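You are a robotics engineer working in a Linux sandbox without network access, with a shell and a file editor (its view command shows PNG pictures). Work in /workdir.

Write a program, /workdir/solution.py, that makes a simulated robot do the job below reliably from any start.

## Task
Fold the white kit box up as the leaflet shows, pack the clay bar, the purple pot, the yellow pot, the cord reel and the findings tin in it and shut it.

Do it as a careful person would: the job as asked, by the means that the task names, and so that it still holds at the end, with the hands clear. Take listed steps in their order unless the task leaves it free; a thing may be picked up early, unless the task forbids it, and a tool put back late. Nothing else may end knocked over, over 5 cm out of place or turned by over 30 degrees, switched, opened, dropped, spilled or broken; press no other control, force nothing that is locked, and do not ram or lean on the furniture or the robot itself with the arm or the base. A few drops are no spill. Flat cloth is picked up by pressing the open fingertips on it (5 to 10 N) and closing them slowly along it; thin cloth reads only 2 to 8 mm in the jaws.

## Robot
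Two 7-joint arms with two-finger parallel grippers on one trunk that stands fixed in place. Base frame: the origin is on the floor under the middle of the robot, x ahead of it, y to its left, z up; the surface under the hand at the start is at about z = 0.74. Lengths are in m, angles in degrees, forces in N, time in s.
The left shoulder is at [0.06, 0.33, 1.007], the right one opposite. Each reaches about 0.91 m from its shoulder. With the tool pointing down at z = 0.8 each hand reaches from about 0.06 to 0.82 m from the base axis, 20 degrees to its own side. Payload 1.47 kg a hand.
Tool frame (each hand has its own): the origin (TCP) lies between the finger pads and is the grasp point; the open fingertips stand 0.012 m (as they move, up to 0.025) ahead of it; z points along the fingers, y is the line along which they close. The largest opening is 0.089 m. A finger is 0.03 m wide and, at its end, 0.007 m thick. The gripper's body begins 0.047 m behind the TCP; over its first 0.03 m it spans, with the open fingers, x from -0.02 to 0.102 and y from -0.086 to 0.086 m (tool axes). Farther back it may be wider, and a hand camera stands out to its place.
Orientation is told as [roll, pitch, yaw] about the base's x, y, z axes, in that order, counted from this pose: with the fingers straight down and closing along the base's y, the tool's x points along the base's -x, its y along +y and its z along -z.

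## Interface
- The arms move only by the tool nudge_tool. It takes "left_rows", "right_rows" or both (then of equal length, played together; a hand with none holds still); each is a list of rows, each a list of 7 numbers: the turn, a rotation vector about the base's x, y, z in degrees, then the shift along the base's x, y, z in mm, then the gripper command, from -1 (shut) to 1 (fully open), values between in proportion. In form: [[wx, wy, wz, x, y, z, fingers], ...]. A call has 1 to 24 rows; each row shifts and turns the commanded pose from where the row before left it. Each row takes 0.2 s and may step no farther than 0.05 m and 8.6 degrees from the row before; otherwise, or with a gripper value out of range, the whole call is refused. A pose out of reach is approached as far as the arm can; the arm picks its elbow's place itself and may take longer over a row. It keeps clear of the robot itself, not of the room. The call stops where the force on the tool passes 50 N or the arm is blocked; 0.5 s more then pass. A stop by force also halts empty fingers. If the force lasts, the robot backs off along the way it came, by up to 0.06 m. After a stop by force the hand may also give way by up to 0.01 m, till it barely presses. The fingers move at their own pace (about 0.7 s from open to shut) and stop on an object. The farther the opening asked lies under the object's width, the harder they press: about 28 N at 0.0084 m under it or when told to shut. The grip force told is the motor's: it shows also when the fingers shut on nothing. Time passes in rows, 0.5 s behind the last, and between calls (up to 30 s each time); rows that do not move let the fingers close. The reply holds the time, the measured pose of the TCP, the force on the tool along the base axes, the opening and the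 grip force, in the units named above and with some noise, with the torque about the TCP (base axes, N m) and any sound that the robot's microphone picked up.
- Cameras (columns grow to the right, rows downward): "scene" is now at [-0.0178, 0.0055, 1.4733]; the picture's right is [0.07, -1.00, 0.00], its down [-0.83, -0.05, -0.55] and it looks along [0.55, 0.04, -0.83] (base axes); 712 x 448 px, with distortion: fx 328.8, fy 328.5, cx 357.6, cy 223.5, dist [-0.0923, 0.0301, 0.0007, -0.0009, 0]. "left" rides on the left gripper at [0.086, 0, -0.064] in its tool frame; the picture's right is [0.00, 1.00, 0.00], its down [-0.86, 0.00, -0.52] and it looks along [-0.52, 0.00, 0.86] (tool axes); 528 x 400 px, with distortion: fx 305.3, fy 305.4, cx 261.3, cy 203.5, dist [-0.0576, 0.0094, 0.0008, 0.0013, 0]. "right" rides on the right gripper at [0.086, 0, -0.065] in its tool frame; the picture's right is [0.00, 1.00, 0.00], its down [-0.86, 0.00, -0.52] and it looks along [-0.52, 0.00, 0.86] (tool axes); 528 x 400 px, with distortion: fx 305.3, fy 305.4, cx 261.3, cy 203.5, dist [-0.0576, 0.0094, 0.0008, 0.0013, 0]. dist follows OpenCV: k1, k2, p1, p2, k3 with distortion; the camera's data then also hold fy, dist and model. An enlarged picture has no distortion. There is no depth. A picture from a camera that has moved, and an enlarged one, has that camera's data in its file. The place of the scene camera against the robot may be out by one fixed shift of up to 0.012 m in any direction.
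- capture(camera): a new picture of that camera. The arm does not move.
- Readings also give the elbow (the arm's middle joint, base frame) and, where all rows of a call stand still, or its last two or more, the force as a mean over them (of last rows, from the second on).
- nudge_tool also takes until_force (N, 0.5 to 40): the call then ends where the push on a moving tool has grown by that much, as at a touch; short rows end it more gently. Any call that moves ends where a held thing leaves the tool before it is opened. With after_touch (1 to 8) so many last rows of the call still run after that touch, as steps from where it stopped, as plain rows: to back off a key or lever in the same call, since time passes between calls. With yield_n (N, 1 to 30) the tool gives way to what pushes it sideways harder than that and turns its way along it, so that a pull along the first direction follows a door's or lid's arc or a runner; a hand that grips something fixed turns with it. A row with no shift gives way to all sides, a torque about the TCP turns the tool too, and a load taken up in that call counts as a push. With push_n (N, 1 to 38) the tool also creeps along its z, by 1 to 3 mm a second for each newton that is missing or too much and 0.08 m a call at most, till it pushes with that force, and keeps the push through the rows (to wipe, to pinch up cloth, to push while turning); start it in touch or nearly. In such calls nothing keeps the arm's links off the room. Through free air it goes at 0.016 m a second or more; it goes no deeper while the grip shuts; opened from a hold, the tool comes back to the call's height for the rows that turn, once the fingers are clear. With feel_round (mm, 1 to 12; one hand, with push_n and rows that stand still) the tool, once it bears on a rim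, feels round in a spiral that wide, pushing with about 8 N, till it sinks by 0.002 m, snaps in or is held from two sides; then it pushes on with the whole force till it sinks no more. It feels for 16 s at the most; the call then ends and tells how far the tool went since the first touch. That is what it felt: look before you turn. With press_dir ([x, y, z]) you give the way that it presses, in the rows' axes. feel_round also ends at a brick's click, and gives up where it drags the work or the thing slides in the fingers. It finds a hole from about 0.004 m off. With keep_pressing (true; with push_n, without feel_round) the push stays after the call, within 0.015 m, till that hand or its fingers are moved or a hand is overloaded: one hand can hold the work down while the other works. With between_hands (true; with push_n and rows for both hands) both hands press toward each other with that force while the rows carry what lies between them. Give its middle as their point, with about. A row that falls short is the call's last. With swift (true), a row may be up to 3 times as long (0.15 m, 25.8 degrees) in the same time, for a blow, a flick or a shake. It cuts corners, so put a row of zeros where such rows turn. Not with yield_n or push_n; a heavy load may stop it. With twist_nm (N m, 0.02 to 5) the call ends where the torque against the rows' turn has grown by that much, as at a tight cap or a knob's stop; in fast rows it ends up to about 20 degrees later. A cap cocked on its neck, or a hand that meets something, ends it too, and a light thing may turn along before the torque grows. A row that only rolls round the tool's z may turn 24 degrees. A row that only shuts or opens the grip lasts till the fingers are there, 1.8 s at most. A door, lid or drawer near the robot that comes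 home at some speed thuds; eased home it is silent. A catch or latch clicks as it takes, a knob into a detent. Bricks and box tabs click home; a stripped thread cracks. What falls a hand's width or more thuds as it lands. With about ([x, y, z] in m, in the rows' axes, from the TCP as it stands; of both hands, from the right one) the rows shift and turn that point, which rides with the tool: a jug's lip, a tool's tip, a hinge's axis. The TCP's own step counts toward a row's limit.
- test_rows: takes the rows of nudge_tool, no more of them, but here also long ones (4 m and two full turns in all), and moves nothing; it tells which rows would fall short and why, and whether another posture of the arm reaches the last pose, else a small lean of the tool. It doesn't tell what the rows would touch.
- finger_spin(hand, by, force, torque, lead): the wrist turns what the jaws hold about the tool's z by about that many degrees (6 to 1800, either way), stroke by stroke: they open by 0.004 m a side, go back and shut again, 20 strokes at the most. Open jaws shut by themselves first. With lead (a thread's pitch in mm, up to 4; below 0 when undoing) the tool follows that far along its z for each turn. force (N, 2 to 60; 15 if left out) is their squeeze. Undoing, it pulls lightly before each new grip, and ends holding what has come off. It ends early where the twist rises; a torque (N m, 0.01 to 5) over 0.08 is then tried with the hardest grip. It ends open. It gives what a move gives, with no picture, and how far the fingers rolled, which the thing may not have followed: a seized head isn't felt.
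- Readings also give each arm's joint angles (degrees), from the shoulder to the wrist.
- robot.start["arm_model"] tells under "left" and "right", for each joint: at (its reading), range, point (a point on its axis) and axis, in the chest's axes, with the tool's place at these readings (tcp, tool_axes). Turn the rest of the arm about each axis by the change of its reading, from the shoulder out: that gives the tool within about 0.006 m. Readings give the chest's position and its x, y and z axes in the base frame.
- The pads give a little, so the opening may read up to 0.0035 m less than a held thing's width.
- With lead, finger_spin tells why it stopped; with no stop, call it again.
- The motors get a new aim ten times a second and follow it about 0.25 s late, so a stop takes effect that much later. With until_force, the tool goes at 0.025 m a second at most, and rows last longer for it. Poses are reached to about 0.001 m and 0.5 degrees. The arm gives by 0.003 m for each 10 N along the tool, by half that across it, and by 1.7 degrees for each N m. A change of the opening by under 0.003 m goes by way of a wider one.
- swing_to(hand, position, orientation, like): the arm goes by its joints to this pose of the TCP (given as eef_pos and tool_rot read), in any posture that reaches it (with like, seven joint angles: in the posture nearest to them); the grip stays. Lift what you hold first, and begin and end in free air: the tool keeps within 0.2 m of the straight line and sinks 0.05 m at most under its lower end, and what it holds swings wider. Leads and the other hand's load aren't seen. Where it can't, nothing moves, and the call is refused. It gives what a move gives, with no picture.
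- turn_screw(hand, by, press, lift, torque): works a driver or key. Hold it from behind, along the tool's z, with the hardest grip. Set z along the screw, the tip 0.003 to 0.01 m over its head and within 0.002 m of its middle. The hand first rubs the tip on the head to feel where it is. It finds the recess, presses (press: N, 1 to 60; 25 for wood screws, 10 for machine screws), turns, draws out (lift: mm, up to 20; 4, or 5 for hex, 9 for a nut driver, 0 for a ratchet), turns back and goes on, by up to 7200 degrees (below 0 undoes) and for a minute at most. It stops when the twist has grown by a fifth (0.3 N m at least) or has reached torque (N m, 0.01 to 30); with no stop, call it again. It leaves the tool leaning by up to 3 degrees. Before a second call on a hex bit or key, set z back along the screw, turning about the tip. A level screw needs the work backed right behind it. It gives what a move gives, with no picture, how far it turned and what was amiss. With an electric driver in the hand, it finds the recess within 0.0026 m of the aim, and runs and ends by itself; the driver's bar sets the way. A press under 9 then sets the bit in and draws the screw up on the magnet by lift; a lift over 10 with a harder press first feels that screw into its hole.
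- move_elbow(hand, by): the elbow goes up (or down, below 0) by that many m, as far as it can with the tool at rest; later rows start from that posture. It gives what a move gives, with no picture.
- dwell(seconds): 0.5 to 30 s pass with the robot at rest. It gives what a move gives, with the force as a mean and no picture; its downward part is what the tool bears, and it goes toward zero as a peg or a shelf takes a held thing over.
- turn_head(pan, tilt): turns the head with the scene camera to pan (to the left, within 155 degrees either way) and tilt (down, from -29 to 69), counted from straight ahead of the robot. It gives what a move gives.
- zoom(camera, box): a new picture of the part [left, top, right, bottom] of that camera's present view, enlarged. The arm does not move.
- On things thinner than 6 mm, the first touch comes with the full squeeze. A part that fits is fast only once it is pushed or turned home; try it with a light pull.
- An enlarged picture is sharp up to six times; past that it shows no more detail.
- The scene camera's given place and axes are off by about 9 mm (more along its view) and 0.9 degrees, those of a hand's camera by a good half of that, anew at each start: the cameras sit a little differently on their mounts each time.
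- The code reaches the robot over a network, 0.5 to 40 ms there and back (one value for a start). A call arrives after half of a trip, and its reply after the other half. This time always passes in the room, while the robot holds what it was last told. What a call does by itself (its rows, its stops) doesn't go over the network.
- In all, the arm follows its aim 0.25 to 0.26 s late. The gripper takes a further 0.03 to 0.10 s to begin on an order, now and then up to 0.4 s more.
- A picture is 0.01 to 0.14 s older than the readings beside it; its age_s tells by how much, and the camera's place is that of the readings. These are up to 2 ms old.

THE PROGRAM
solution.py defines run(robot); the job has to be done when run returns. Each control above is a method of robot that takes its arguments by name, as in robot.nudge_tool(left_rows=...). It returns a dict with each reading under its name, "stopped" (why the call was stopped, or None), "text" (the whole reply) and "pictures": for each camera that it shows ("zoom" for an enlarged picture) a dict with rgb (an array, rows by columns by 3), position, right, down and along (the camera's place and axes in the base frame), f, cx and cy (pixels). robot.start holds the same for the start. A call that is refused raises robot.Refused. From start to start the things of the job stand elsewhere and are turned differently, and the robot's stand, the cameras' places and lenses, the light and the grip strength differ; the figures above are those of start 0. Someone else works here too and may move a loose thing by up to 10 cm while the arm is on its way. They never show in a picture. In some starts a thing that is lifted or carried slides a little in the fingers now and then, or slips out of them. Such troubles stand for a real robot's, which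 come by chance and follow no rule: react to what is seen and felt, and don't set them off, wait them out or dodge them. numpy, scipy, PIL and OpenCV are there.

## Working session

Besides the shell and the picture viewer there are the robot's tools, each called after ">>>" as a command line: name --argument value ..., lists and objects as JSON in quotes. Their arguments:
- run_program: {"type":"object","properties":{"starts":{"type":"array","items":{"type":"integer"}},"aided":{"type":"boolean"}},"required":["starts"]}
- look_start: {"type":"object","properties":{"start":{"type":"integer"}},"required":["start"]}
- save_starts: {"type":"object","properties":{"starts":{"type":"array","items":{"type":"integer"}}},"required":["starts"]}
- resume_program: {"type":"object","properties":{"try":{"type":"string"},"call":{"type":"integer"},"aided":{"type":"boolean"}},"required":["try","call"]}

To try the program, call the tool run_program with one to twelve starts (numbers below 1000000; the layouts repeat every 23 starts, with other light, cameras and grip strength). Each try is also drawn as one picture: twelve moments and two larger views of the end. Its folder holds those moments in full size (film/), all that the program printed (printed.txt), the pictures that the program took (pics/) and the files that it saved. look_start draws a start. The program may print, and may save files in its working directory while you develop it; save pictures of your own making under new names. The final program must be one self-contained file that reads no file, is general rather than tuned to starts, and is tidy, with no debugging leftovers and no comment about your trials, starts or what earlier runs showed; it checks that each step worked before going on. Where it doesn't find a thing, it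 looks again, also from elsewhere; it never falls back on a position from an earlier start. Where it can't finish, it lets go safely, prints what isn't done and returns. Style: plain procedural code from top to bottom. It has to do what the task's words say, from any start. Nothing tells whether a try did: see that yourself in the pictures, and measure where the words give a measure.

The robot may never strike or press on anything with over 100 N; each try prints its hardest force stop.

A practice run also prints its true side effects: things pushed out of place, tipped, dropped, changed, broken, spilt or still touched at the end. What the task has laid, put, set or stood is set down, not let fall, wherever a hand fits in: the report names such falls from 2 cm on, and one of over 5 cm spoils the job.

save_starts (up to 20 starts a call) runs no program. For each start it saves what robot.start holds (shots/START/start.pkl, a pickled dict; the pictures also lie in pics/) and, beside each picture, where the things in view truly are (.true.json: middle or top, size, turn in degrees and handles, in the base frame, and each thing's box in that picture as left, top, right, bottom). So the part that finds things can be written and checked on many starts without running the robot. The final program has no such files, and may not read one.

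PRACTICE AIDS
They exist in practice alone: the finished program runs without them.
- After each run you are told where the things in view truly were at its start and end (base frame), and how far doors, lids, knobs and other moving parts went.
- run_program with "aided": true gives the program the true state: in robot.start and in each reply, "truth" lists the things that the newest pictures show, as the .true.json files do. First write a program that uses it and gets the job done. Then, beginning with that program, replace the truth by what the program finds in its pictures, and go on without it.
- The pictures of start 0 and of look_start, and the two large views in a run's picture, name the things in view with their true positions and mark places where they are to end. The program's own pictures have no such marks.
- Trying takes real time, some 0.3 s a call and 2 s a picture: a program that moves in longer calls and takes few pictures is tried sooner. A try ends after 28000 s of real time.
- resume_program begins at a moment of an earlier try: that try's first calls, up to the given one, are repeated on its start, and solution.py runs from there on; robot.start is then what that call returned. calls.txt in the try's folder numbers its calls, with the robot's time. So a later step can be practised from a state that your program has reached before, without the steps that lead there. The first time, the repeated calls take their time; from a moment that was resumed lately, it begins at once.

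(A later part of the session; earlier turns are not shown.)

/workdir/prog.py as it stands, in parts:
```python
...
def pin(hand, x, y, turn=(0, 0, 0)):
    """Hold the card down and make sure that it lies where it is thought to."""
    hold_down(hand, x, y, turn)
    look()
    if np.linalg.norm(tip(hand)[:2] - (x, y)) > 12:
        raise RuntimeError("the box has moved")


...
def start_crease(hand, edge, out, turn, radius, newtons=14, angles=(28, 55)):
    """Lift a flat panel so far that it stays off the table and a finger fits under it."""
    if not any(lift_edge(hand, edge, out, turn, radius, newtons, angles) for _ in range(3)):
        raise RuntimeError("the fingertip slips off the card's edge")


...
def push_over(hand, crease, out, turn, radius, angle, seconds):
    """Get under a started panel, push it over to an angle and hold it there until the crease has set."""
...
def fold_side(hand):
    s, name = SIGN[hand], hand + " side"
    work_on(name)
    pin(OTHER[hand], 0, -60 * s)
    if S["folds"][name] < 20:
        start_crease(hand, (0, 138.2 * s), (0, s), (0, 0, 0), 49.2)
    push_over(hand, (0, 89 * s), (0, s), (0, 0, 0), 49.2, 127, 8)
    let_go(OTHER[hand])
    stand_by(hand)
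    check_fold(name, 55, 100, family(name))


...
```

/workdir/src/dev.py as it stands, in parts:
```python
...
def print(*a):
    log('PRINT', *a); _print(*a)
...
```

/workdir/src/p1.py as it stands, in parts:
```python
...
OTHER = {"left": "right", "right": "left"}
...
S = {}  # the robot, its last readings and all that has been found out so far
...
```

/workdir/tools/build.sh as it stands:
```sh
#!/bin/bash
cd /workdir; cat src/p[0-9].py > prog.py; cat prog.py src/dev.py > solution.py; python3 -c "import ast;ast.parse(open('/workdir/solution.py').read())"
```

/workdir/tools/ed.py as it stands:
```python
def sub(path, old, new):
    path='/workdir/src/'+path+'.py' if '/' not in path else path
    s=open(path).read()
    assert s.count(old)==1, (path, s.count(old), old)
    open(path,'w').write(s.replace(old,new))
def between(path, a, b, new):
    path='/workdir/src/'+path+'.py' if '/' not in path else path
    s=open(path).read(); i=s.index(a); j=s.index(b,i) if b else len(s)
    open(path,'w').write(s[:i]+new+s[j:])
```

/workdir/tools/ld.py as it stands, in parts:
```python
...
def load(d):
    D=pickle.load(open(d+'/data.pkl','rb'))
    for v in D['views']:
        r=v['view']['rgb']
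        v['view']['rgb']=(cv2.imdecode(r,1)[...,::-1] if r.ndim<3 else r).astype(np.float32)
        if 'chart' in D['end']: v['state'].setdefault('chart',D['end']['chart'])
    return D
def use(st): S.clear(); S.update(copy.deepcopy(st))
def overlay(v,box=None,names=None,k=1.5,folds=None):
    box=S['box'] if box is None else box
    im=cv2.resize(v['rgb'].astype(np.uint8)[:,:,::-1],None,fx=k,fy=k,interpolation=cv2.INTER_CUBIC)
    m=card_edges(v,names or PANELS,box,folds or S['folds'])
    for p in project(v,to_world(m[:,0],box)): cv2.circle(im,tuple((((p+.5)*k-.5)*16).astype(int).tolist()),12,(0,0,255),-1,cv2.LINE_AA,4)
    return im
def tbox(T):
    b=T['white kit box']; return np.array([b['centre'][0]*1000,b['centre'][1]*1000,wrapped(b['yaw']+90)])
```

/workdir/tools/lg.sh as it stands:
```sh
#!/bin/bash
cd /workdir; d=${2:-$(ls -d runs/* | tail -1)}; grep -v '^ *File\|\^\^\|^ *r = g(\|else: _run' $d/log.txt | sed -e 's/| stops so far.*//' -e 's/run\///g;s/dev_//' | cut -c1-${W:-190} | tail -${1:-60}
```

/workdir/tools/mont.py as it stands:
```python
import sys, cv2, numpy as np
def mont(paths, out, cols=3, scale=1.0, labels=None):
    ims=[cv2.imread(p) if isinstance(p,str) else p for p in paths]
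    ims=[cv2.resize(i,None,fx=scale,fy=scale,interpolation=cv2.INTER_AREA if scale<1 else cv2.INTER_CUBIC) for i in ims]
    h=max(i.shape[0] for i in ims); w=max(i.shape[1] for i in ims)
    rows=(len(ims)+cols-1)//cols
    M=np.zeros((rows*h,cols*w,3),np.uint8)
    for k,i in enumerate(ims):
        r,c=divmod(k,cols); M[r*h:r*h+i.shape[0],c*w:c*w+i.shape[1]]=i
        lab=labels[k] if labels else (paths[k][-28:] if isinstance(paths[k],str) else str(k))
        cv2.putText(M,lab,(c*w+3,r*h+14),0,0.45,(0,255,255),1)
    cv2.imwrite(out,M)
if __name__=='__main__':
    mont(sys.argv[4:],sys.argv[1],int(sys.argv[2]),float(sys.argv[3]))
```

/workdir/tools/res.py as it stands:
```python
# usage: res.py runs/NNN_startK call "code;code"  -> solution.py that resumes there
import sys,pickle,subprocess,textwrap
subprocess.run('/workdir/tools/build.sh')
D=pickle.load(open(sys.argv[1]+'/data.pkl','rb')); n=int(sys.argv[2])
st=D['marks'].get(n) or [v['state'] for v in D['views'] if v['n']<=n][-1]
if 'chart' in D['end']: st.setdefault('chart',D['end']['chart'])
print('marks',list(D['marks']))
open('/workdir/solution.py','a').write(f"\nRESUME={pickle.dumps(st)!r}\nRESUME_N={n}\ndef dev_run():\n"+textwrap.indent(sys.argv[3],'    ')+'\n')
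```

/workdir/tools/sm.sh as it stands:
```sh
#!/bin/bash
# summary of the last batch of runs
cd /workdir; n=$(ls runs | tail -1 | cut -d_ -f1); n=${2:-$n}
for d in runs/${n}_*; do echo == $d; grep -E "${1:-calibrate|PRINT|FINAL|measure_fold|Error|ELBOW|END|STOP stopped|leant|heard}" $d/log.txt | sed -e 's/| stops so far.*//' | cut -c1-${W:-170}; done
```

```bash
cd /workdir && sed -n '61,72p' runs/075_start17/log.txt | cut -c1-170; sed -n '61,74p' runs/075_start7/log.txt | cut -c1-170; grep -n "nudge" runs/075_start17/calls.txt | sed -n '40,48p' | cut -c1-260; python3 tools/res.py runs/075_start17 48 "
globals()['JOINTS']=1
work_on('left side'); pin('right',0,-60)
log(S['now']['right_joint angles'], turn_of('right'), stretch('right',(0,-60,3),(0,0,0)))
hand='left'; out=np.array([0,1.,0]); edge=(0,138.2); radius=49.2; newtons=14
travel(hand, (*edge, 9) + 10 * out, (0,0,0))
level = lowest_corner(hand) + 0.4
if not shift(hand, (0, 0, level - 1.5 - tip(hand)[2]), 8, until_force=2): shift(hand, (0, 0, level + 0.2 - tip(hand)[2]))
shift(hand, (0, 0, -1.2)); shift(hand, (0, 0, 0), 8, push_n=newtons, press_dir=-out); shift(hand, (0, 0, 1.2))
arc = [radius * (out * cosd(a) + UP * sind(a)) for a in np.linspace(0, 28, 5)]
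for way in np.diff(arc, axis=0):
    play({hand: [[0, 0, 0, *way, -1]]}, push_n=newtons, press_dir=-out * cosd(14) - UP * sind(14)); log('   R', tip('right'), force('right'), S['now']['right_wrist_torque'], S['now']['text'][-200:].replace(chr(10),' '))
"
```

```text
>> fold_side left at call 48
49 [88] hold_down/travel/move: R[2.4 -60.9 15.2] f[0.5 0.1 0.3] off[0 0 0 0] 
50 [90] hold_down/touch_down/shift: R[2.3 -61.6 8.1] f[0.6 -0.6 1.4] STOP touch
51 [92] pin/hold_down/shift: R[6.1 -62.9 7.2] f[-8.1 4.1 24.6] off[4 -2 0 0] 
 fit_box 0.96 err[-0.1 -0.1 0.1]
53 [95] lift_edge/travel/move: L[-1.9 147.2 7.4] f[0.6 0.3 0.8] (r[-8 3 25]) off[0 0 0 0] 
54 [97] <genexpr>/lift_edge/shift: L[0.1 147.9 0.6] f[0.3 -0.2 0.3] (r[-9 4 24]) 
55 [98] <genexpr>/lift_edge/shift: L[0.1 147.8 0.9] f[0. 0.7 -0.6] (r[-8 2 24]) 
56 [99] <genexpr>/lift_edge/shift: L[0.2 147.4 0.3] f[-0.1 0.9 2.5] (r[-8 3 24]) 
57 [101] <genexpr>/lift_edge/shift: L[0.5 141.8 0.2] f[0.6 13.4 11.7] (r[-5 0 23]) 
58 [102] <genexpr>/lift_edge/shift: L[0.5 141.9 0.2] f[0.1 12.1 8.1] (r[-5 0 23]) off[1 -2 0 0] 
59 [103] start_crease/<genexpr>/lift_edge: L[0.8 134.9 17.3] f[-0.2 -1.2 0.3] LS3 off[2 -6 0 0] STOP stopped in row 4 (right hand): the force on the tool passed its limit
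>> fold_side left at call 48
49 [87] hold_down/travel/move: R[-1.6 -63.1 17.2] f[0.6 0.4 1.7] off[-1 1 0 0] 
50 [90] hold_down/touch_down/shift: R[-1.6 -60.3 3.5] f[-0.3 -0.2 0. ] STOP touch
51 [92] pin/hold_down/shift: R[1.4 -58.8 2.9] f[-8. -3.8 24.5] off[1 2 1 0] 
 fit_box 0.99 err[1.2 -0.9 -0.5]
53 [95] lift_edge/travel/move: L[0.2 148.2 10.8] f[-0.2 0.6 0.7] (r[-8 -4 26]) off[-1 1 1 0] 
54 [98] <genexpr>/lift_edge/shift: L[-0.6 148.3 0.7] f[0.6 0.5 0.4] (r[-8 -4 25]) STOP touch
55 [98] <genexpr>/lift_edge/shift: L[-0.3 148.1 0.5] f[-0.9 1.6 3.6] (r[-7 -3 24]) 
56 [100] <genexpr>/lift_edge/shift: L[0.5 143.7 0.4] f[-1.7 14.1 7.4] (r[-6 -3 24]) 
57 [101] <genexpr>/lift_edge/shift: L[0.6 143.7 0.4] f[-1.7 11.6 5.4] (r[-6 -4 23]) 
58 [102] start_crease/<genexpr>/lift_edge: L[0.6 137.5 21.2] f[-0. 14.7 1.9] (r[-6 -6 24]) LS26 
59 [104] start_crease/<genexpr>/lift_edge: L[1.5 117.4 42.3] f[-2.8 9.3 8.8] (r[-6 -5 24]) LS60 off[1 -1 1 0] 
60 [105] <genexpr>/lift_edge/move: L[-0.4 152.8 53.9] f[0.6 -0.1 -0.5] (r[-5 -6 25]) LS27 
61 [109] fold_side/push_over/move: L[0.3 82.6 24. ] f[1.2 3.8 1.2] (r[-5 -4 24]) LS126 off[-1 0 1 0] 
76:76 136.8 s nudge_tool
77:77 141.1 s nudge_tool
79:79 151.8 s nudge_tool
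80:80 153.2 s nudge_tool
81:81 156.6 s nudge_tool
82:82 159.7 s nudge_tool
89:89 170.1 s nudge_tool
91:91 171.8 s nudge_tool
92:92 172.9 s nudge_tool
marks [0, 4, 37, 48, 83, 99, 118, 142, 164, 185, 213, 228, 249, 268, 287, 305, 365]
```

>>> resume_program --try "075_start17" --call 48 --aided true

```text
start 17: the program ran to its end; ended at 104 s after 14 calls; force stops 0; side effects: kit box is still touched; kit box left side is still touched; picture: runs/077_start17/film.png
truly, at the start (base frame, m): white kit box middle [0.608, 0.191, 0.741], turned -26.0 degrees; clay bar middle [0.835, 0.153, 0.751], turned -155.0 degrees; white kit box inside top [0.609, 0.193, 0.743], turned -26.0 degrees; purple pot middle [0.904, 0.267, 0.752], turned -12.0 degrees; yellow pot middle [0.781, 0.091, 0.752], turned -153.0 degrees; cord reel middle [0.719, 0.001, 0.752], turned 66.0 degrees; findings tin middle [0.623, -0.168, 0.75], turned -75.0 degrees; white kit box left front ear middle [0.461, 0.149, 0.741], turned to -0.0 degrees (shut 90.0, open 0.0); white kit box left side middle [0.506, 0.241, 0.741], turned to 0.0 degrees (shut 90.0, open 0.0); white kit box left back ear middle [0.55, 0.331, 0.741], turned to 0.0 degrees (shut 90.0, open 0.0); white kit box inner wall middle [0.54, 0.05, 0.741], turned to 0.0 degrees (shut 90.0, open 0.0); white kit box front wall middle [0.564, 0.1, 0.741], turned to -0.0 degrees (shut 90.0, open 0.0); white kit box wall top middle [0.552, 0.075, 0.741], turned to -0.0 degrees (shut 90.0, open 0.0); white kit box back wall middle [0.653, 0.282, 0.741], turned to -0.0 degrees (shut 90.0, open 0.0); white kit box right front ear middle [0.666, 0.049, 0.741], turned to -0.0 degrees (shut 90.0, open 0.0);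 white kit box left lid wing middle [0.603, 0.416, 0.741], turned to 0.0 degrees (shut 90.0, open 0.0)
truly, at the end (base frame, m): white kit box middle [0.618, 0.193, 0.741], turned -25.0 degrees; clay bar middle [0.835, 0.153, 0.751], turned -155.0 degrees; white kit box inside top [0.618, 0.194, 0.743], turned -25.0 degrees; purple pot middle [0.904, 0.267, 0.752], turned -12.0 degrees; yellow pot middle [0.781, 0.091, 0.752], turned -153.0 degrees; cord reel middle [0.719, 0.001, 0.752], turned 66.0 degrees; findings tin middle [0.623, -0.168, 0.75], turned -75.0 degrees; white kit box left side middle [0.517, 0.241, 0.751], turned to 21.6 degrees (shut 90.0, open 0.0); white kit box right side middle [0.72, 0.144, 0.742], turned to 0.2 degrees (shut 90.0, open 0.0); white kit box left back ear middle [0.56, 0.332, 0.751], turned to 0.1 degrees (shut 90.0, open 0.0); white kit box left front ear middle [0.473, 0.148, 0.751], turned to 0.0 degrees (shut 90.0, open 0.0); white kit box right front ear middle [0.676, 0.051, 0.742], turned to 0.0 degrees (shut 90.0, open 0.0); white kit box front wall middle [0.574, 0.101, 0.742], turned to 0.1 degrees (shut 90.0, open 0.0); white kit box right back ear middle [0.763, 0.235, 0.742], turned to 0.1 degrees (shut 90.0, open 0.0); white kit box back wall middle [0.661, 0.284, 0.741], turned to 0.1 degrees (shut 90.0, open 0.0); white kit box wall top middle [0.562, 0.076, 0.742], turned to -0.0 degrees (shut 90.0, open 0.0)
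truly, parts that move: white kit box left front ear turns from 90 (shut) to 0 (open) degrees: -0 at the start, -0 to -0 on the way, 0 at the end; white kit box left side turns from 90 (shut) to 0 (open) degrees: 0 at the start, 0 to 21.6 on the way, 21.6 at the end; white kit box left back ear turns from 90 (shut) to 0 (open) degrees: 0 at the start, 0 to 0.1 on the way, 0.1 at the end; white kit box inner wall turns from 90 (shut) to 0 (open) degrees: 0 at the start, 0 to 0 on the way, -0 at the end; white kit box front wall turns from 90 (shut) to 0 (open) degrees: -0 at the start, -0 to 0.1 on the way, 0.1 at the end; white kit box wall top turns from 90 (shut) to 0 (open) degrees: -0 at the start, -0 to -0 on the way, -0 at the end; white kit box back wall turns from 90 (shut) to 0 (open) degrees: -0 at the start, -0 to 0.1 on the way, 0.1 at the end; white kit box right front ear turns from 90 (shut) to 0 (open) degrees: -0 at the start, -0 to -0 on the way, 0 at the end
```

```bash
cd /workdir && W=330 tools/lg.sh 22
```

```text
49 [87] hold_down/travel/move: R[0.9 -61.1 15.3] f[0.5 0. 1.2] e-167 J[33.5, 64.3, 11.0] 
50 [89] hold_down/touch_down/shift: R[1. -61.4 7.7] f[-1. 0.4 1.7] e-167 J[33.6, 65.2, 10.9] STOP touch
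51 [92] pin/hold_down/shift: R[4.9 -63. 7.2] f[-10. 4.6 26.4] off[4 -2 0 0] e-161 J[33.9, 66.0, 10.6] 
 fit_box 0.96 err[-0.2 0.2 0.1]
[33.9, 66.0, 10.6, 54.3, -13.8, 40.8, -18.3] [-0.4 -17.8 8.5] 83.24691796259094
53 [95] travel/move: L[-1.3 148.1 6.8] f[0.1 -0.3 -0.4] (r[-8 4 25]) off[0 0 0 0] 
54 [97] shift: L[1.1 147.8 1.1] f[0. -0.8 0. ] (r[-8 4 25]) 
55 [98] shift: L[0.8 148.2 0.6] f[-0.2 0. 0. ] (r[-8 3 26]) 
56 [99] shift: L[0.8 147.9 0.4] f[-0.6 0.7 2.9] (r[-7 3 25]) 
57 [101] shift: L[1.3 142.1 0. ] f[0.7 12.3 9.3] (r[-4 2 23]) 
58 [102] shift: L[1.2 141.9 0. ] f[0.7 12.7 6.9] (r[-4 0 24]) 
59 [102] _run_code/run: L[1.3 141.1 2.8] f[2. 8.7 -0.4] (r[-3 0 22]) LS3 off[1 -2 0 0] 
 R [3. -63.9 7.3] [-2.6 -0.1 21.8] [-0.24, 0.04, -0.02] allow a turn about the tool's z of: [290.0, -140.0] chest position: [-0.0005, -0.0001, 1.007] chest axes: [[1.0, 0.0, 0.0007], [0.0, 1.0, 0.0001], [-0.0007, -0.0001, 1.0]] head pan, tilt: [8.7, 52.0]
60 [103] _run_code/run: L[1.2 139.1 7.5] f[0.8 10. -1.7] (r[-4 0 24]) LS9 
 R [3.1 -65.1 7.5] [-4.2 -0.4 24.3] [-0.25, 0.08, 0.07] allow a turn about the tool's z of: [290.0, -140.0] chest position: [-0.0005, -0.0001, 1.007] chest axes: [[1.0, 0.0, 0.0007], [0.0, 1.0, 0.0001], [-0.0007, -0.0001, 1.0]] head pan, tilt: [8.7, 52.0]
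61 [104] _run_code/run: L[0.8 137. 11.9] f[1.4 11.8 -1.7] (r[-2 -2 23]) LS14 off[1 -4 1 0] 
 R [3. -66.5 7.4] [-2.1 -2. 23.2] [-0.24, -0.01, 0.03] left joints allow a turn about the tool's z of: [290.0, -140.0] chest position: [-0.0005, 0.0, 1.007] chest axes: [[1.0, 0.0, 0.0007], [0.0, 1.0, 0.0], [-0.0007, 0.0, 1.0]] head pan, tilt: [8.7, 52.0]
62 [104] _run_code/run: L[1.2 133.3 18.3] f[-0.5 12.3 0.2] (r[0 -4 23]) LS22 off[2 -6 1 0] 
 R [3.4 -67.4 7.4] [-0.4 -3.8 23.3] [-0.2, -0.06, 0.04] left joints allow a turn about the tool's z of: [290.0, -140.0] chest position: [-0.0005, 0.0, 1.007] chest axes: [[1.0, 0.0, 0.0007], [0.0, 1.0, 0.0], [-0.0007, 0.0, 1.0]] head pan, tilt: [8.7, 52.0]
END real 48 elbow -167.3
FINAL LS22 LB0 LF0 LW-0 BW0 FW0 WT-0 RS0 RF0 RB0 IW-0
```

```bash
cd /workdir && cat > /tmp/e.py <<'E'
exec(open('/workdir/tools/ed.py').read())
sub('p5','''    pin(OTHER[hand], 0, -60 * s)
    if S["folds"][name] < 20:
        start_crease(hand, (0, 138.2 * s), (0, s), (0, 0, 0), 49.2)
    push_over(hand, (0, 89 * s), (0, s), (0, 0, 0), 49.2, 127, 8)''','''    pin(OTHER[hand], -45, -55 * s)
    if S["folds"][name] < 20:
        start_crease(hand, (-45, 138.2 * s), (0, s), (0, 0, 0), 49.2)
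    push_over(hand, (-45, 89 * s), (0, s), (0, 0, 0), 49.2, 127, 8)''')
E
python3 /tmp/e.py && tools/build.sh
```

```text
(no output)
```

>>> run_program --starts '[7,12,17]' --aided true

```text
start 7: the program ran to its end; ended at 692 s after 339 calls; force stops 0; side effects: none; picture: runs/078_start7/film.png
truly, at the start (base frame, m): white kit box middle [0.479, 0.027, 0.741], turned -80.0 degrees; clay bar middle [0.555, -0.164, 0.751], turned 59.0 degrees; white kit box inside top [0.481, 0.027, 0.743], turned -80.0 degrees; purple pot middle [0.856, -0.303, 0.752], turned -173.0 degrees; yellow pot middle [0.828, -0.188, 0.752], turned -142.0 degrees; cord reel middle [0.73, -0.075, 0.752], turned 83.0 degrees; findings tin middle [0.318, -0.145, 0.75], turned 167.0 degrees; leaflet middle [0.573, -0.344, 0.873], turned 179.0 degrees; white kit box left front ear middle [0.357, 0.12, 0.741], turned to 0.0 degrees (shut 90.0, open 0.0); white kit box left side middle [0.458, 0.139, 0.741], turned to 0.0 degrees (shut 90.0, open 0.0); white kit box front wall middle [0.379, 0.009, 0.741], turned to -0.0 degrees (shut 90.0, open 0.0); white kit box wall top middle [0.352, 0.004, 0.741], turned to -0.0 degrees (shut 90.0, open 0.0); white kit box right front ear middle [0.399, -0.103, 0.741], turned to -0.0 degrees (shut 90.0, open 0.0); white kit box inner wall middle [0.325, -0.001, 0.741], turned to -0.0 degrees (shut 90.0, open 0.0); white kit box right side middle [0.499, -0.085, 0.741], turned to 0.0 degrees (shut 90.0, open 0.0); white kit box left back ear middle [0.557, 0.157, 0.741], turned to 0.0 degrees (shut 90.0, open 0.0)
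truly, at the end (base frame, m): white kit box middle [0.405, 0.05, 0.741], turned -85.0 degrees; clay bar middle [0.459, 0.053, 0.754], turned 94.0 degrees; white kit box inside top [0.406, 0.051, 0.743], turned -85.0 degrees; purple pot middle [0.856, -0.303, 0.752], turned -173.0 degrees; yellow pot middle [0.828, -0.188, 0.752], turned -142.0 degrees; cord reel middle [0.73, -0.075, 0.752], turned 83.0 degrees; findings tin middle [0.318, -0.145, 0.75], turned 167.0 degrees; leaflet middle [0.573, -0.344, 0.873], turned 179.0 degrees; white kit box left lid wing middle [0.57, 0.147, 0.822], turned to 94.2 degrees (shut 90.0, open 0.0); white kit box left side middle [0.397, 0.14, 0.766], turned to 89.0 degrees (shut 90.0, open 0.0); white kit box left back ear middle [0.474, 0.118, 0.766], turned to 87.2 degrees (shut 90.0, open 0.0); white kit box lid flap middle [0.642, 0.07, 0.861], turned to 68.3 degrees (shut 90.0, open 0.0); white kit box lid middle [0.584, 0.065, 0.804], turned to -0.7 degrees (shut 90.0, open 0.0); white kit box wall top middle [0.331, 0.045, 0.791], turned to 87.5 degrees (shut 90.0, open 0.0); white kit box right lid wing middle [0.584, -0.02, 0.822], turned to 90.3 degrees (shut 90.0, open 0.0); white kit box right side middle [0.412, -0.039, 0.766], turned to 89.0 degrees (shut 90.0, open 0.0)
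truly, parts that move: white kit box left front ear turns from 90 (shut) to 0 (open) degrees: 0 at the start, 0 to 164 on the way, 89.6 at the end; white kit box left side turns from 90 (shut) to 0 (open) degrees: 0 at the start, 0 to 127 on the way, 89 at the end; white kit box front wall turns from 90 (shut) to 0 (open) degrees: -0 at the start, -0.1 to 90.6 on the way, 89.4 at the end; white kit box wall top turns from 90 (shut) to 0 (open) degrees: -0 at the start, -0 to 89.3 on the way, 87.5 at the end; white kit box right front ear turns from 90 (shut) to 0 (open) degrees: -0 at the start, -0 to 158.3 on the way, 89.6 at the end; white kit box inner wall turns from 90 (shut) to 0 (open) degrees: -0 at the start, -0 to 110.4 on the way, 91.7 at the end; white kit box right side turns from 90 (shut) to 0 (open) degrees: 0 at the start, 0 to 125.4 on the way, 89 at the end; white kit box left back ear turns from 90 (shut) to 0 (open) degrees: 0 at the start, 0 to 163.3 on the way, 87.2 at the end
Trouble in pack: there is no room for the fingers round the purple pot
Trouble in pack: there is no room for the fingers round the purple pot
Trouble in pack: there is no room for the fingers round the purple pot
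Trouble in pack: there is no room for the fingers round the purple pot
Trouble in pack: there is no room for the fingers round the purple pot
Not done: pack the purple pot, pack the yellow pot, pack the cord reel, pack the findings tin, shut the lid.

start 12: the program ran to its end; ended at 898 s after 437 calls; force stops 0; side effects: none; picture: runs/078_start12/film.png
truly, at the start (base frame, m): white kit box middle [0.521, 0.164, 0.741], turned -45.0 degrees; clay bar middle [0.721, 0.064, 0.751], turned -132.0 degrees; white kit box inside top [0.522, 0.165, 0.743], turned -45.0 degrees; purple pot middle [0.836, 0.215, 0.752], turned -30.0 degrees; yellow pot middle [0.787, 0.11, 0.752], turned 72.0 degrees; cord reel middle [0.537, -0.142, 0.752], turned -89.0 degrees; findings tin middle [0.592, -0.03, 0.75], turned 28.0 degrees; white kit box left side middle [0.441, 0.245, 0.741], turned to 0.0 degrees (shut 90.0, open 0.0); white kit box left front ear middle [0.368, 0.173, 0.741], turned to -0.0 degrees (shut 90.0, open 0.0); white kit box front wall middle [0.449, 0.093, 0.741], turned to -0.0 degrees (shut 90.0, open 0.0); white kit box wall top middle [0.429, 0.073, 0.741], turned to -0.0 degrees (shut 90.0, open 0.0); white kit box left back ear middle [0.513, 0.315, 0.741], turned to 0.0 degrees (shut 90.0, open 0.0); white kit box inner wall middle [0.409, 0.054, 0.741], turned to 0.0 degrees (shut 90.0, open 0.0); white kit box back wall middle [0.593, 0.235, 0.741], turned to -0.0 degrees (shut 90.0, open 0.0); white kit box right front ear middle [0.527, 0.011, 0.741], turned to -0.0 degrees (shut 90.0, open 0.0); white kit box right side middle [0.601, 0.083, 0.741], turned to 0.0 degrees (shut 90.0, open 0.0)
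truly, at the end (base frame, m): white kit box middle [0.37, 0.105, 0.741], turned -88.0 degrees; clay bar middle [0.478, -0.075, 0.751], turned 121.0 degrees; white kit box inside top [0.371, 0.105, 0.743], turned -88.0 degrees; purple pot middle [0.836, 0.215, 0.752], turned -30.0 degrees; yellow pot middle [0.787, 0.11, 0.752], turned 72.0 degrees; cord reel middle [0.537, -0.142, 0.752], turned -89.0 degrees; findings tin middle [0.604, -0.106, 0.75], turned 18.0 degrees; white kit box left lid wing middle [0.536, 0.192, 0.826], turned to 96.7 degrees (shut 90.0, open 0.0); white kit box lid flap middle [0.598, 0.112, 0.867], turned to 77.4 degrees (shut 90.0, open 0.0); white kit box left side middle [0.367, 0.194, 0.766], turned to 89.0 degrees (shut 90.0, open 0.0); white kit box left back ear middle [0.443, 0.169, 0.766], turned to 86.5 degrees (shut 90.0, open 0.0); white kit box lid middle [0.546, 0.11, 0.809], turned to -1.3 degrees (shut 90.0, open 0.0); white kit box wall top middle [0.296, 0.103, 0.791], turned to 85.3 degrees (shut 90.0, open 0.0); white kit box back wall middle [0.466, 0.108, 0.756], turned to 34.9 degrees (shut 90.0, open 0.0); white kit box right lid wing middle [0.541, 0.026, 0.826], turned to 90.2 degrees (shut 90.0, open 0.0); white kit box inner wall middle [0.3, 0.103, 0.767], turned to 93.8 degrees (shut 90.0, open 0.0)
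truly, parts that move: white kit box left side turns from 90 (shut) to 0 (open) degrees: 0 at the start, 0 to 125.9 on the way, 89 at the end; white kit box left front ear turns from 90 (shut) to 0 (open) degrees: -0 at the start, -0 to 163 on the way, 89.6 at the end; white kit box front wall turns from 90 (shut) to 0 (open) degrees: -0 at the start, -0 to 90.6 on the way, 89.4 at the end; white kit box wall top turns from 90 (shut) to 0 (open) degrees: -0 at the start, -0 to 88.7 on the way, 85.3 at the end; white kit box left back ear turns from 90 (shut) to 0 (open) degrees: 0 at the start, 0 to 163.3 on the way, 86.5 at the end; white kit box inner wall turns from 90 (shut) to 0 (open) degrees: 0 at the start, 0 to 110.7 on the way, 93.8 at the end; white kit box back wall turns from 90 (shut) to 0 (open) degrees: -0 at the start, -0.2 to 36.6 on the way, 34.9 at the end; white kit box right front ear turns from 90 (shut) to 0 (open) degrees: -0 at the start, -0 to 159.5 on the way, 89.6 at the end
Trouble in crease_flap: the flap stands at 14 degrees
Trouble in pack: the clay bar has moved
Trouble in pack: the box was lost from sight
Trouble in pack: the box was lost from sight
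Trouble in pack: the box was lost from sight
Trouble in pack: the box did not slide into reach
Not done: pack the clay bar, pack the purple pot, pack the yellow pot, pack the cord reel, pack the findings tin, shut the lid.

start 17: the program ran to its end; ended at 957 s after 444 calls; force stops 0; side effects: none; picture: runs/078_start17/film.png
truly, at the start (base frame, m): white kit box middle [0.608, 0.191, 0.741], turned -26.0 degrees; clay bar middle [0.835, 0.153, 0.751], turned -155.0 degrees; white kit box inside top [0.609, 0.193, 0.743], turned -26.0 degrees; purple pot middle [0.904, 0.267, 0.752], turned -12.0 degrees; yellow pot middle [0.781, 0.091, 0.752], turned -153.0 degrees; cord reel middle [0.719, 0.001, 0.752], turned 66.0 degrees; findings tin middle [0.623, -0.168, 0.75], turned -75.0 degrees; white kit box left front ear middle [0.461, 0.149, 0.741], turned to -0.0 degrees (shut 90.0, open 0.0); white kit box left side middle [0.506, 0.241, 0.741], turned to 0.0 degrees (shut 90.0, open 0.0); white kit box left back ear middle [0.55, 0.331, 0.741], turned to 0.0 degrees (shut 90.0, open 0.0); white kit box inner wall middle [0.54, 0.05, 0.741], turned to 0.0 degrees (shut 90.0, open 0.0); white kit box front wall middle [0.564, 0.1, 0.741], turned to -0.0 degrees (shut 90.0, open 0.0); white kit box wall top middle [0.552, 0.075, 0.741], turned to -0.0 degrees (shut 90.0, open 0.0); white kit box back wall middle [0.653, 0.282, 0.741], turned to -0.0 degrees (shut 90.0, open 0.0); white kit box right front ear middle [0.666, 0.049, 0.741], turned to -0.0 degrees (shut 90.0, open 0.0); white kit box left lid wing middle [0.603, 0.416, 0.741], turned to 0.0 degrees (shut 90.0, open 0.0)
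truly, at the end (base frame, m): white kit box middle [0.405, 0.123, 0.741], turned -93.0 degrees; yellow pot middle [0.42, 0.088, 0.755], turned -142.0 degrees; cord reel middle [0.374, 0.162, 0.755], turned 28.0 degrees; white kit box right lid wing middle [0.406, 0.038, 0.768], turned to 90.8 degrees (shut 90.0, open 0.0); white kit box right side middle [0.401, 0.034, 0.766], turned to 89.7 degrees (shut 90.0, open 0.0); white kit box left side middle [0.409, 0.212, 0.766], turned to 89.7 degrees (shut 90.0, open 0.0); white kit box right back ear middle [0.475, 0.058, 0.766], turned to 89.4 degrees (shut 90.0, open 0.0); white kit box left lid wing middle [0.414, 0.206, 0.768], turned to 94.3 degrees (shut 90.0, open 0.0); white kit box wall top middle [0.332, 0.126, 0.791], turned to 87.1 degrees (shut 90.0, open 0.0); white kit box lid middle [0.412, 0.122, 0.787], turned to 95.0 degrees (shut 90.0, open 0.0); white kit box back wall middle [0.482, 0.119, 0.766], turned to 87.6 degrees (shut 90.0, open 0.0); white kit box inner wall middle [0.335, 0.126, 0.767], turned to 92.0 degrees (shut 90.0, open 0.0); white kit box front wall middle [0.328, 0.127, 0.766], turned to 89.4 degrees (shut 90.0, open 0.0); white kit box lid flap middle [0.34, 0.126, 0.764], turned to 84.7 degrees (shut 90.0, open 0.0); leaflet middle [0.884, -0.047, 0.873], turned -135.0 degrees
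truly, parts that move: white kit box left front ear turns from 90 (shut) to 0 (open) degrees: -0 at the start, -0 to 162.8 on the way, 89.6 at the end; white kit box left side turns from 90 (shut) to 0 (open) degrees: 0 at the start, 0 to 127.7 on the way, 89.7 at the end; white kit box left back ear turns from 90 (shut) to 0 (open) degrees: 0 at the start, 0 to 160.7 on the way, 89.4 at the end; white kit box inner wall turns from 90 (shut) to 0 (open) degrees: 0 at the start, 0 to 110.5 on the way, 92 at the end; white kit box front wall turns from 90 (shut) to 0 (open) degrees: -0 at the start, -0 to 90.6 on the way, 89.4 at the end; white kit box wall top turns from 90 (shut) to 0 (open) degrees: -0 at the start, -0 to 89.4 on the way, 87.1 at the end; white kit box back wall turns from 90 (shut) to 0 (open) degrees: -0 at the start, -0.3 to 90.5 on the way, 87.6 at the end; white kit box right front ear turns from 90 (shut) to 0 (open) degrees: -0 at the start, -0 to 164.7 on the way, 89.6 at the end
The box is folded, packed and shut.
```

```bash
cd /workdir && W=150 tools/sm.sh '>> p|>> shut|PRINT|FINAL|Error|END|best_pose|plan_grip|unseen|ELBOW|STOP stopped|lid_gap' | uniq
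```

```text
== runs/078_start12
>> place_box tray at call 67
 best_pose [525. 164.2 45.3] -> [475. 154.2 21.3]
>> place_box lid at call 194
 best_pose [486.5 154.6 20.6] -> [366.5 84.6 4.6]
 plan_grip clay bar gap15 ('right', np.float64(27.39090619935473), 18, 28)
202 [418] park/travel/move: R[-213.4 -406. 343.3] f[-0.5 0.1 0.6] ELBOW-354 J[16.0, -20.7, -9.1] 
220 [456] park/travel/move: R[-214.1 -406.4 340.2] f[-0. -0.1 -0.4] ELBOW-358 J[19.3, -21.2, -11.8] 
 plan_grip findings tin gap43 ('right', 12, 0, 44)
236 [490] park/travel/move: R[-211.9 -406. 338.8] f[0.8 0.8 1.3] ELBOW-356 J[16.8, -20.5, -9.8] 
PRINT Trouble in crease_flap: the flap stands at 14 degrees
>> pack clay bar at call 349
352 [737] park/travel/move: R[-4.3 -385.9 339.8] f[-0.1 0.6 0. ] ELBOW-358 J[18.8, -21.2, -11.2] 
 plan_grip clay bar gap17 ('right', np.float64(23.676759993749226), 12, 28)
 see_thing clay bar unseen
PRINT Trouble in pack: the clay bar has moved
363 [758] park/travel/move: R[-3.4 -385.6 339.9] f[-0.2 0.4 0.2] ELBOW-356 J[18.2, -21.1, -10.8] 
 see_thing clay bar unseen
 plan_grip clay bar gap1 ('right', np.float64(110.48671510225114), 54, 70)
394 [826] set_down/carry/move: R[78.6 -172.9 52.1] f[-0.1 -0.2 -1.1] w70 ELBOW-360 J[-17.9, 46.8, 52.9] 
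395 [827] stand_aside/set_down/move: R[79.2 -171.1 57.4] f[-0.7 0.8 -0.4] w70 ELBOW-362 J[-17.6, 45.7, 53.8] 
396 [832] stand_aside/set_down/shift: R[80.1 -170.1 17.3] f[-0.5 0.5 -0.6] w70 ELBOW-353 J[-13.1, 54.5, 46.8] STOP touch
397 [833] stand_aside/set_down/shift: R[80.1 -170.2 17.3] f[-0.9 0.5 0.4] w70 ELBOW-353 J[-13.2, 54.5, 46.8] 
398 [834] stand_aside/set_down/shift: R[78.1 -171.1 18.9] f[0.7 0.6 0.6] w79 ELBOW-353 J[-13.2, 54.5, 46.8] 
399 [836] stand_aside/set_down/shift: R[77.6 -170.9 110. ] f[-0.1 0.5 0.1] w79 ELBOW-356 J[-24.6, 31.1, 63.7] 
400 [837] park/travel/move: R[75.6 -172. 261. ] f[0.2 0.6 -0.3] w79 ELBOW-396 J[-97.9, 20.6, 148.2] 
401 [841] set_down/park/travel: R[75.8 -171.9 261.2] f[0.3 -0.5 0.2] w79 ELBOW-354 J[26.7, -20.1, 0.7] 
402 [844] park/travel/move: R[-1.8 -386.1 338.3] f[0.5 0.2 0.5] ELBOW-378 J[30.1, -21.9, -20.1] 
PRINT Trouble in pack: the box was lost from sight
406 [851] recover/back_off/shift: R[-1.7 -386. 338.2] f[0.7 0.4 0.1] ELBOW-378 J[30.1, -21.9, -20.1] 
PRINT Trouble in pack: the box was lost from sight
410 [856] recover/back_off/shift: R[-1.7 -386.1 338.2] f[-0.6 -0.2 0. ] ELBOW-378 J[30.1, -21.9, -20.1] 
PRINT Trouble in pack: the box was lost from sight
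414 [862] recover/back_off/shift: R[-1.7 -386.1 338.2] f[-0.6 0.3 0.6] ELBOW-378 J[30.1, -21.9, -20.1] 
 best_pose [307.2 102.6 1.5] -> [367.2 92.6 1.5]
PRINT Trouble in pack: the box did not slide into reach
PRINT Not done: pack the clay bar, pack the purple pot, pack the yellow pot, pack the cord reel, pack the findings tin, shut the lid.
END real 1564 elbow -395.7
FINAL LS89 LF90 FW89 WT85 LB86 IW94 BW35 RF90 RS89 LW97 LID-1 RB86 RW90 FL77
== runs/078_start17
2 [2] attempt/raise_arms/move: R[441.7 -138.4 368.9] f[0.2 -0.6 0.1] ELBOW-353 J[64.4, -10.5, -33.3] 
>> place_box tray at call 67
 best_pose [614.2 191.7 63.8] -> [484.2 161.7 15.8]
>> place_box lid at call 197
 best_pose [498.2 163.1 14.1] -> [388.2 123.1 -5.9]
>> pack clay bar at call 289
 plan_grip clay bar gap24 ('left', np.float64(27.022622478874585), 36, 28)
>> pack purple pot at call 311
 plan_grip purple pot gap69 ('left', 0, 42, 39)
 plan_grip purple pot gap71 ('left', 0, 6, 39)
>> pack yellow pot at call 350
 plan_grip yellow pot gap32 ('left', 348, 18, 39)
>> pack cord reel at call 371
 plan_grip cord reel gap23 ('right', 36, 12, 40)
391 [818] park/travel/move: R[40.8 -423.5 340.9] f[-0.5 0.4 0. ] ELBOW-373 J[26.9, -21.8, -17.7] 
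>> pack findings tin at call 393
 plan_grip findings tin gap28 ('right', 48, 0, 44)
414 [863] park/travel/move: R[41.3 -421.7 340.3] f[-0.1 0.2 -0.2] ELBOW-370 J[26.4, -21.4, -17.1] 
>> shut_lid at call 416
 lid_gap 0
PRINT The box is folded, packed and shut.
END real 1664 elbow -373.2
FINAL LF90 LS90 LB89 IW92 FW89 WT87 BW88 RF90 LW94 RS90 RB89 RW91 LID95 FL85
== runs/078_start7
36 [64] park/travel/move: R[-118.3 -291. 340. ] f[0.1 0.6 0. ] ELBOW-347 J[12.4, -20.3, -6.1] 
>> place_box tray at call 67
 see_thing purple pot unseen
 best_pose [483.4 27.9 10.7] -> [483.4 27.9 14.7]
>> place_box lid at call 197
 see_thing purple pot unseen
 best_pose [495.6 24.5 12.9] -> [395.6 54.5 0.9]
>> pack clay bar at call 293
296 [599] park/travel/move: R[-3.8 -352. 340.8] f[-0.3 1. 0.5] ELBOW-353 J[14.8, -20.5, -8.3] 
 plan_grip clay bar gap43 ('right', np.float64(53.00852292982716), 0, 28)
314 [638] park/travel/move: R[-3. -347.9 342.7] f[0.1 -0.1 -0.1] ELBOW-351 J[14.5, -20.3, -7.5] 
>> pack purple pot at call 315
 plan_grip purple pot gap-10 ('right', 0, 24, 39)
PRINT Trouble in pack: there is no room for the fingers round the purple pot
318 [648] recover/back_off/shift: R[-1.7 -347.7 342.6] f[-1.1 0.3 0. ] ELBOW-350 J[14.5, -20.3, -7.5] 
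 plan_grip purple pot gap-10 ('right', 0, 24, 39)
PRINT Trouble in pack: there is no room for the fingers round the purple pot
323 [659] recover/back_off/shift: R[-1.7 -347.7 342.6] f[-0.4 0.3 0.2] ELBOW-350 J[14.5, -20.3, -7.5] 
 plan_grip purple pot gap-10 ('right', 0, 24, 39)
PRINT Trouble in pack: there is no room for the fingers round the purple pot
328 [669] recover/back_off/shift: R[-1.7 -347.7 342.6] f[0.6 -0. -0.1] ELBOW-350 J[14.5, -20.3, -7.5] 
 plan_grip purple pot gap-10 ('right', 0, 24, 39)
PRINT Trouble in pack: there is no room for the fingers round the purple pot
333 [680] recover/back_off/shift: R[-1.7 -347.7 342.6] f[-0.3 0. 0.1] ELBOW-350 J[14.5, -20.3, -7.5] 
 plan_grip purple pot gap-10 ('right', 0, 24, 39)
PRINT Trouble in pack: there is no room for the fingers round the purple pot
338 [690] attempt/back_off/shift: R[-1.6 -347.7 342.6] f[-0.4 0. -0.5] ELBOW-352 J[14.5, -20.3, -7.5] 
PRINT Not done: pack the purple pot, pack the yellow pot, pack the cord reel, pack the findings tin, shut the lid.
END real 1238 elbow -352.6
FINAL LF90 LS89 FW89 WT88 RF90 IW92 RS89 LB87 RB86 BW32 LID-1 RW90 LW94 FL68
```

```bash
cd /workdir && grep -v "spot " runs/078_start12/log.txt | awk '/>> place_box lid/,/>> crease_wing right/' | cut -c1-140 | sed 's/ f\[[^]]*\]//' | grep -v "see_thing\|park/travel" | head -75
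```

```text
>> place_box lid at call 194
 best_pose [486.5 154.6 20.6] -> [366.5 84.6 4.6]
 plan_grip clay bar gap15 ('right', np.float64(27.39090619935473), 18, 28)
204 [426] pick_up/travel/move: R[189.6 -166.7 56.7] w44 
205 [427] place_box/pick_up/pause: 
207 [431] place_box/pick_up/move: R[193.7 -165.7 41.7] w44 
208 [434] place_box/pick_up/shift: R[192.4 -164.6 9.4] w44 
209 [435] place_box/pick_up/shift: R[192.8 -164.4 8.4] w28 
210 [436] place_box/pick_up/shift: R[194. -164.6 28. ] w28 
211 [442] set_down/carry/move: R[-63. -202.9 40.8] w28 
212 [443] set_down/carry/move: R[-73.9 -204. 41.3] w28 
213 [443] stand_aside/set_down/move: R[-74.4 -205.3 47.5] w28 
214 [448] stand_aside/set_down/shift: R[-73. -205.6 8.6] w28 STOP touch
215 [449] stand_aside/set_down/shift: R[-73.1 -205.8 9.3] w28 
216 [450] stand_aside/set_down/shift: R[-73.5 -205.8 9.9] w37 
217 [451] stand_aside/set_down/shift: R[-73.2 -205.7 110.4] w37 
 plan_grip findings tin gap43 ('right', 12, 0, 44)
222 [466] pick_up/travel/move: R[30.4 -210.2 52.3] w60 
223 [467] place_box/pick_up/pause: 
225 [468] place_box/pick_up/move: R[35.9 -208.4 37.4] w60 
226 [470] place_box/pick_up/shift: R[36.3 -208.6 8.6] w60 
227 [471] place_box/pick_up/shift: R[36.3 -208.6 6. ] w44 
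228 [472] place_box/pick_up/shift: R[35.6 -208.5 26.5] w44 
229 [477] set_down/carry/move: R[21. -286.6 34.8] w44 
230 [478] stand_aside/set_down/move: R[19.3 -285.4 45. ] w44 
231 [482] stand_aside/set_down/shift: R[20.8 -285.4 6.3] w44 STOP touch
232 [483] stand_aside/set_down/shift: R[20.8 -285.4 6.3] w44 
233 [484] stand_aside/set_down/shift: R[20.8 -285.4 7.8] w53 
234 [486] stand_aside/set_down/shift: R[20.5 -286.1 109.5] w53 
238 [494] slide_box/travel/move: R[-71.8 -1.6 71.5] w40 
 fit_box 0.91 err[-1.7 0.1 -0.4]
240 [496] place_box/slide_box/move: R[-73.7 1.5 26.2] w40 off[2 -1 0 0] 
241 [497] place_box/slide_box/shift: R[-73.8 1.5 24.3] w10 off[-1 -1 0 0] 
242 [500] place_box/slide_box/move: R[-206.6 -1. 24.1] w10 off[-136 -23 -16 0] 
243 [501] place_box/slide_box/shift: R[-73.4 2. 24.8] w40 off[0 0 0 0] 
244 [502] place_box/slide_box/shift: R[-73.5 2.9 85.8] w40 
245 [503] stand_by/travel/move: R[-74.5 1.2 109.8] w40 
246 [504] slide_box/stand_by/travel: R[-74.4 0.9 109.2] w40 
247 [508] stand_by/travel/move: R[63.8 -225.6 170.3] 
 fit_box 0.73 err[-0.8 0.6 -0.5]
>> crease_flap at call 248
249 [512] hold_down/travel/move: R[165.1 -43.7 15.1] 
250 [514] hold_down/touch_down/shift: R[166.5 -43.9 5.3] STOP touch
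251 [517] pin/hold_down/shift: R[168.7 -42.5 4.3] off[3 0 1 0] 
 fit_box 0.69 err[-0.6 1.4 -0.4]
253 [521] lift_edge/travel/move: L[316.4 24.6 11.1] (r[-7 -3 25]) off[0 -1 0 0] 
254 [523] <genexpr>/lift_edge/shift: L[317. 23.8 3.6] (r[-7 -4 24]) STOP touch
255 [524] <genexpr>/lift_edge/shift: L[317.7 24.1 3.3] (r[-7 -3 24]) 
256 [526] <genexpr>/lift_edge/shift: L[310.2 30. 4.6] (r[-9 -4 25]) FL2 off[-3 -5 2 0] 
257 [526] <genexpr>/lift_edge/shift: L[310.2 30. 5.3] (r[-9 -4 26]) 
258 [528] start_crease/<genexpr>/lift_edge: L[302.5 31.3 24.6] (r[-9 -3 25]) FL33 off[-3 -7 2 0] 
259 [529] start_crease/<genexpr>/lift_edge: L[286.5 30.1 38.4] (r[-9 -3 26]) FL62 
260 [530] <genexpr>/lift_edge/move: L[318. 19.3 47.8] (r[-9 -3 26]) FL29 
261 [534] crease_flap/push_over/move: L[264. 23.5 17. ] (r[-8 -2 25]) FL126 off[-2 -9 2 0] 
262 [540] crease_flap/push_over/pause: L[263.6 23.7 16.8] R[166.6 -44.2 4.7] f[-8. -3.2 25.3] 
263 [542] crease_flap/push_over/move: L[309.7 26.2 66.4] (r[-8 -3 24]) FL73 
264 [543] crease_flap/let_go/shift: R[164.3 -48.2 63.3] 
265 [547] stand_by/travel/move: R[58.8 -220.8 169.5] 
266 [551] stand_by/travel/move: L[-33.9 215.4 168.8] 
 fit_box 0.68 err[-0.8 0.8 0.1]
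 measure_fold flap 14 fit0.17 true None
PRINT Trouble in crease_flap: the flap stands at 14 degrees
268 [554] recover/back_off/shift: L[-21.5 224.5 168.7] off[1 -1 0 0] 
269 [556] recover/back_off/shift: R[52.1 -215. 169.3] 
 fit_box 0.69 err[-0.8 0.8 0.1]
 measure_fold flap 14 fit0.18 true None
273 [567] hold_down/travel/move: R[163.2 -44.8 14.9] 
274 [569] hold_down/touch_down/shift: R[163.7 -44.9 5.5] STOP touch
275 [572] pin/hold_down/shift: R[165.8 -43.7 4.7] off[3 0 0 0] 
 fit_box 0.67 err[-0.6 1.3 0.2]
277 [576] lift_edge/travel/move: L[318.3 24.3 9.1] (r[-9 -4 23]) off[0 -1 0 0] 
278 [578] <genexpr>/lift_edge/shift: L[318.2 25. 3. ] (r[-9 -4 26]) STOP touch
279 [579] <genexpr>/lift_edge/shift: L[318.3 25. 2.9] (r[-8 -5 25]) 
280 [581] <genexpr>/lift_edge/shift: L[290.2 25. 3.8] (r[-9 -4 25]) FL81 
281 [582] <genexpr>/lift_edge/shift: L[289.4 24.8 3.9] (r[-8 -5 24]) 
```

```bash
cd /workdir && awk '/>> pack clay/,/lost from/' runs/078_start12/log.txt | cut -c1-150 | sed 's/ELBOW.*//' | grep -v "park/travel\|back_off" | head -80
```

```text
>> pack clay bar at call 349
 fit_box 0.57 err[-0.2 0.7 -0.7]
 search_box 0.20 [355.9 70.7 8.3]
 search_box 0.20 [355.9 70.7 8.3]
 fit_box 0.33 err[-21.5 -11.4 -0.9]
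 spot clay bar 0.84
 spot clay bar 0.82
 see_thing clay bar err[-2. 0.8 0. ]
 plan_grip clay bar gap17 ('right', np.float64(23.676759993749226), 12, 28)
 plan_grip clay bar gap17 ('right', np.float64(23.676759993749226), 12, 28)
357 [749] pick_up/travel/move: R[88.5 -162.5 58.3] f[0.5 -0.3 -0.2] w43 
358 [750] pack/pick_up/pause: 
 spot clay bar 0.12
 see_thing clay bar unseen
PRINT Trouble in pack: the clay bar has moved
 fit_box 0.57 err[-0.2 0.7 -0.7]
 search_box 0.20 [355.8 70.7 8.3]
 search_box 0.20 [355.8 70.7 8.3]
 fit_box 0.34 err[-21.5 -11.4 -1. ]
 measure_fold back 36 fit0.15 true 36.6
 fit_box 0.57 err[-0.2 0.7 -0.7]
 search_box 0.20 [355.8 70.7 8.3]
 search_box 0.20 [355.8 70.7 8.3]
 fit_box 0.34 err[-21.4 -11.4 -0.9]
 spot clay bar 0.40
 see_thing clay bar unseen
 spot clay bar 0.38
 see_thing clay bar unseen
 spot clay bar 0.60
 spot clay bar 0.57
 see_thing clay bar unseen
372 [770] see_from_hand/travel/move: R[84.5 -162.8 261.6] f[-0.6 -0. -0.6] w89 
373 [771] <genexpr>/see_from_hand/pause: 
 spot clay bar 0.60
 spot clay bar 0.59
 see_thing clay bar unseen
377 [781] see_from_hand/travel/move: L[-0.4 0.4 262.3] f[-0.4 -0.7 -1.1] w89 
378 [782] <genexpr>/see_from_hand/pause: 
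 spot clay bar 0.60
 spot clay bar 0.63
 see_thing clay bar unseen
381 [790] see_from_hand/travel/move: R[61.3 -191.2 261.5] f[0. 0.3 -0.8] w89 
382 [791] <genexpr>/see_from_hand/pause: L[85.6 208.6 339.3] f[-0.3 1.9 0.1] 
 spot clay bar 0.70
 spot clay bar 0.71
 spot clay bar 0.67
 see_thing clay bar err[-0.4 -1.4 -2.2]
 plan_grip clay bar gap1 ('right', np.float64(110.48671510225114), 54, 70)
 plan_grip clay bar gap1 ('right', np.float64(110.48671510225114), 54, 70)
385 [805] pick_up/travel/move: R[155.5 -94.7 105.9] f[0.3 -0.6 0.2] w86 BW33 off[-24 15 -3 7] 
386 [806] pick_up/travel/move: R[155.8 -95.2 68.6] f[0.7 0.4 -0.5] w86 off[-35 27 -6 17] 
387 [807] pack/pick_up/pause: 
 spot clay bar 0.79
 spot clay bar 0.77
 see_thing clay bar err[-0.4 -1.4 1. ]
389 [811] pack/pick_up/move: R[157.2 -100.2 50.4] f[1. -0.1 0.9] w86 off[-36 29 -7 22] 
390 [814] pack/pick_up/shift: R[158.7 -100.1 18.8] f[0.2 -0.2 0.3] w86 off[-46 35 -6 24] 
391 [814] pack/pick_up/shift: R[157.4 -96.4 17.3] f[-0.2 0.1 3.1] w70 off[-54 42 -6 24] 
392 [815] pack/pick_up/shift: R[157.6 -96.6 36.7] f[0.1 0.4 0.5] w70 off[-57 42 -6 18] 
393 [822] set_down/carry/move: R[169.8 -202. 53.1] f[0.2 0.2 0. ] w70 off[-61 43 -6 0] 
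394 [826] set_down/carry/move: R[78.6 -172.9 52.1] f[-0.1 -0.2 -1.1] w70 
395 [827] stand_aside/set_down/move: R[79.2 -171.1 57.4] f[-0.7 0.8 -0.4] w70 
396 [832] stand_aside/set_down/shift: R[80.1 -170.1 17.3] f[-0.5 0.5 -0.6] w70 
397 [833] stand_aside/set_down/shift: R[80.1 -170.2 17.3] f[-0.9 0.5 0.4] w70 
398 [834] stand_aside/set_down/shift: R[78.1 -171.1 18.9] f[0.7 0.6 0.6] w79 
399 [836] stand_aside/set_down/shift: R[77.6 -170.9 110. ] f[-0.1 0.5 0.1] w79 
 spot clay bar 0.91
 spot clay bar 0.91
 see_thing clay bar err[-1.7 -0.3 0.6]
 fit_box 0.06 err[64.4 -35.3 9.8]
 search_box 0.17 [299.8 110.7 2.3]
 search_box 0.20 [307.8 100.7 0.3]
 fit_box 0.39 err[-1.8 -13.4 -0.5]
PRINT Trouble in pack: the box was lost from sight
```

```bash
cd /workdir && cat > /tmp/t.py <<'E'
exec(open('/workdir/tools/ld.py').read())
D=load('runs/078_start12'); ims=[];L=[]
for v in D['views']:
    if v['n'] in (353,371,374,383,388,405):
        use(v['state']); ims.append(overlay(v['view'],tbox(v['truth']) if 'white kit box' in v['truth'] else None,S['steady'],1) if v['n'] in (353,405) else v['view']['rgb'].astype(np.uint8)[...,::-1]); L.append(str(v['n']))
print(L,S['steady'])
mont(ims,'/tmp/a.png',3,0.8,L)
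E
python3 /tmp/t.py
```

```text
['371', '374', '383', '388', '405'] {'rim', 'left side', 'right side', 'floor', 'right back ear', 'left back ear'}
```

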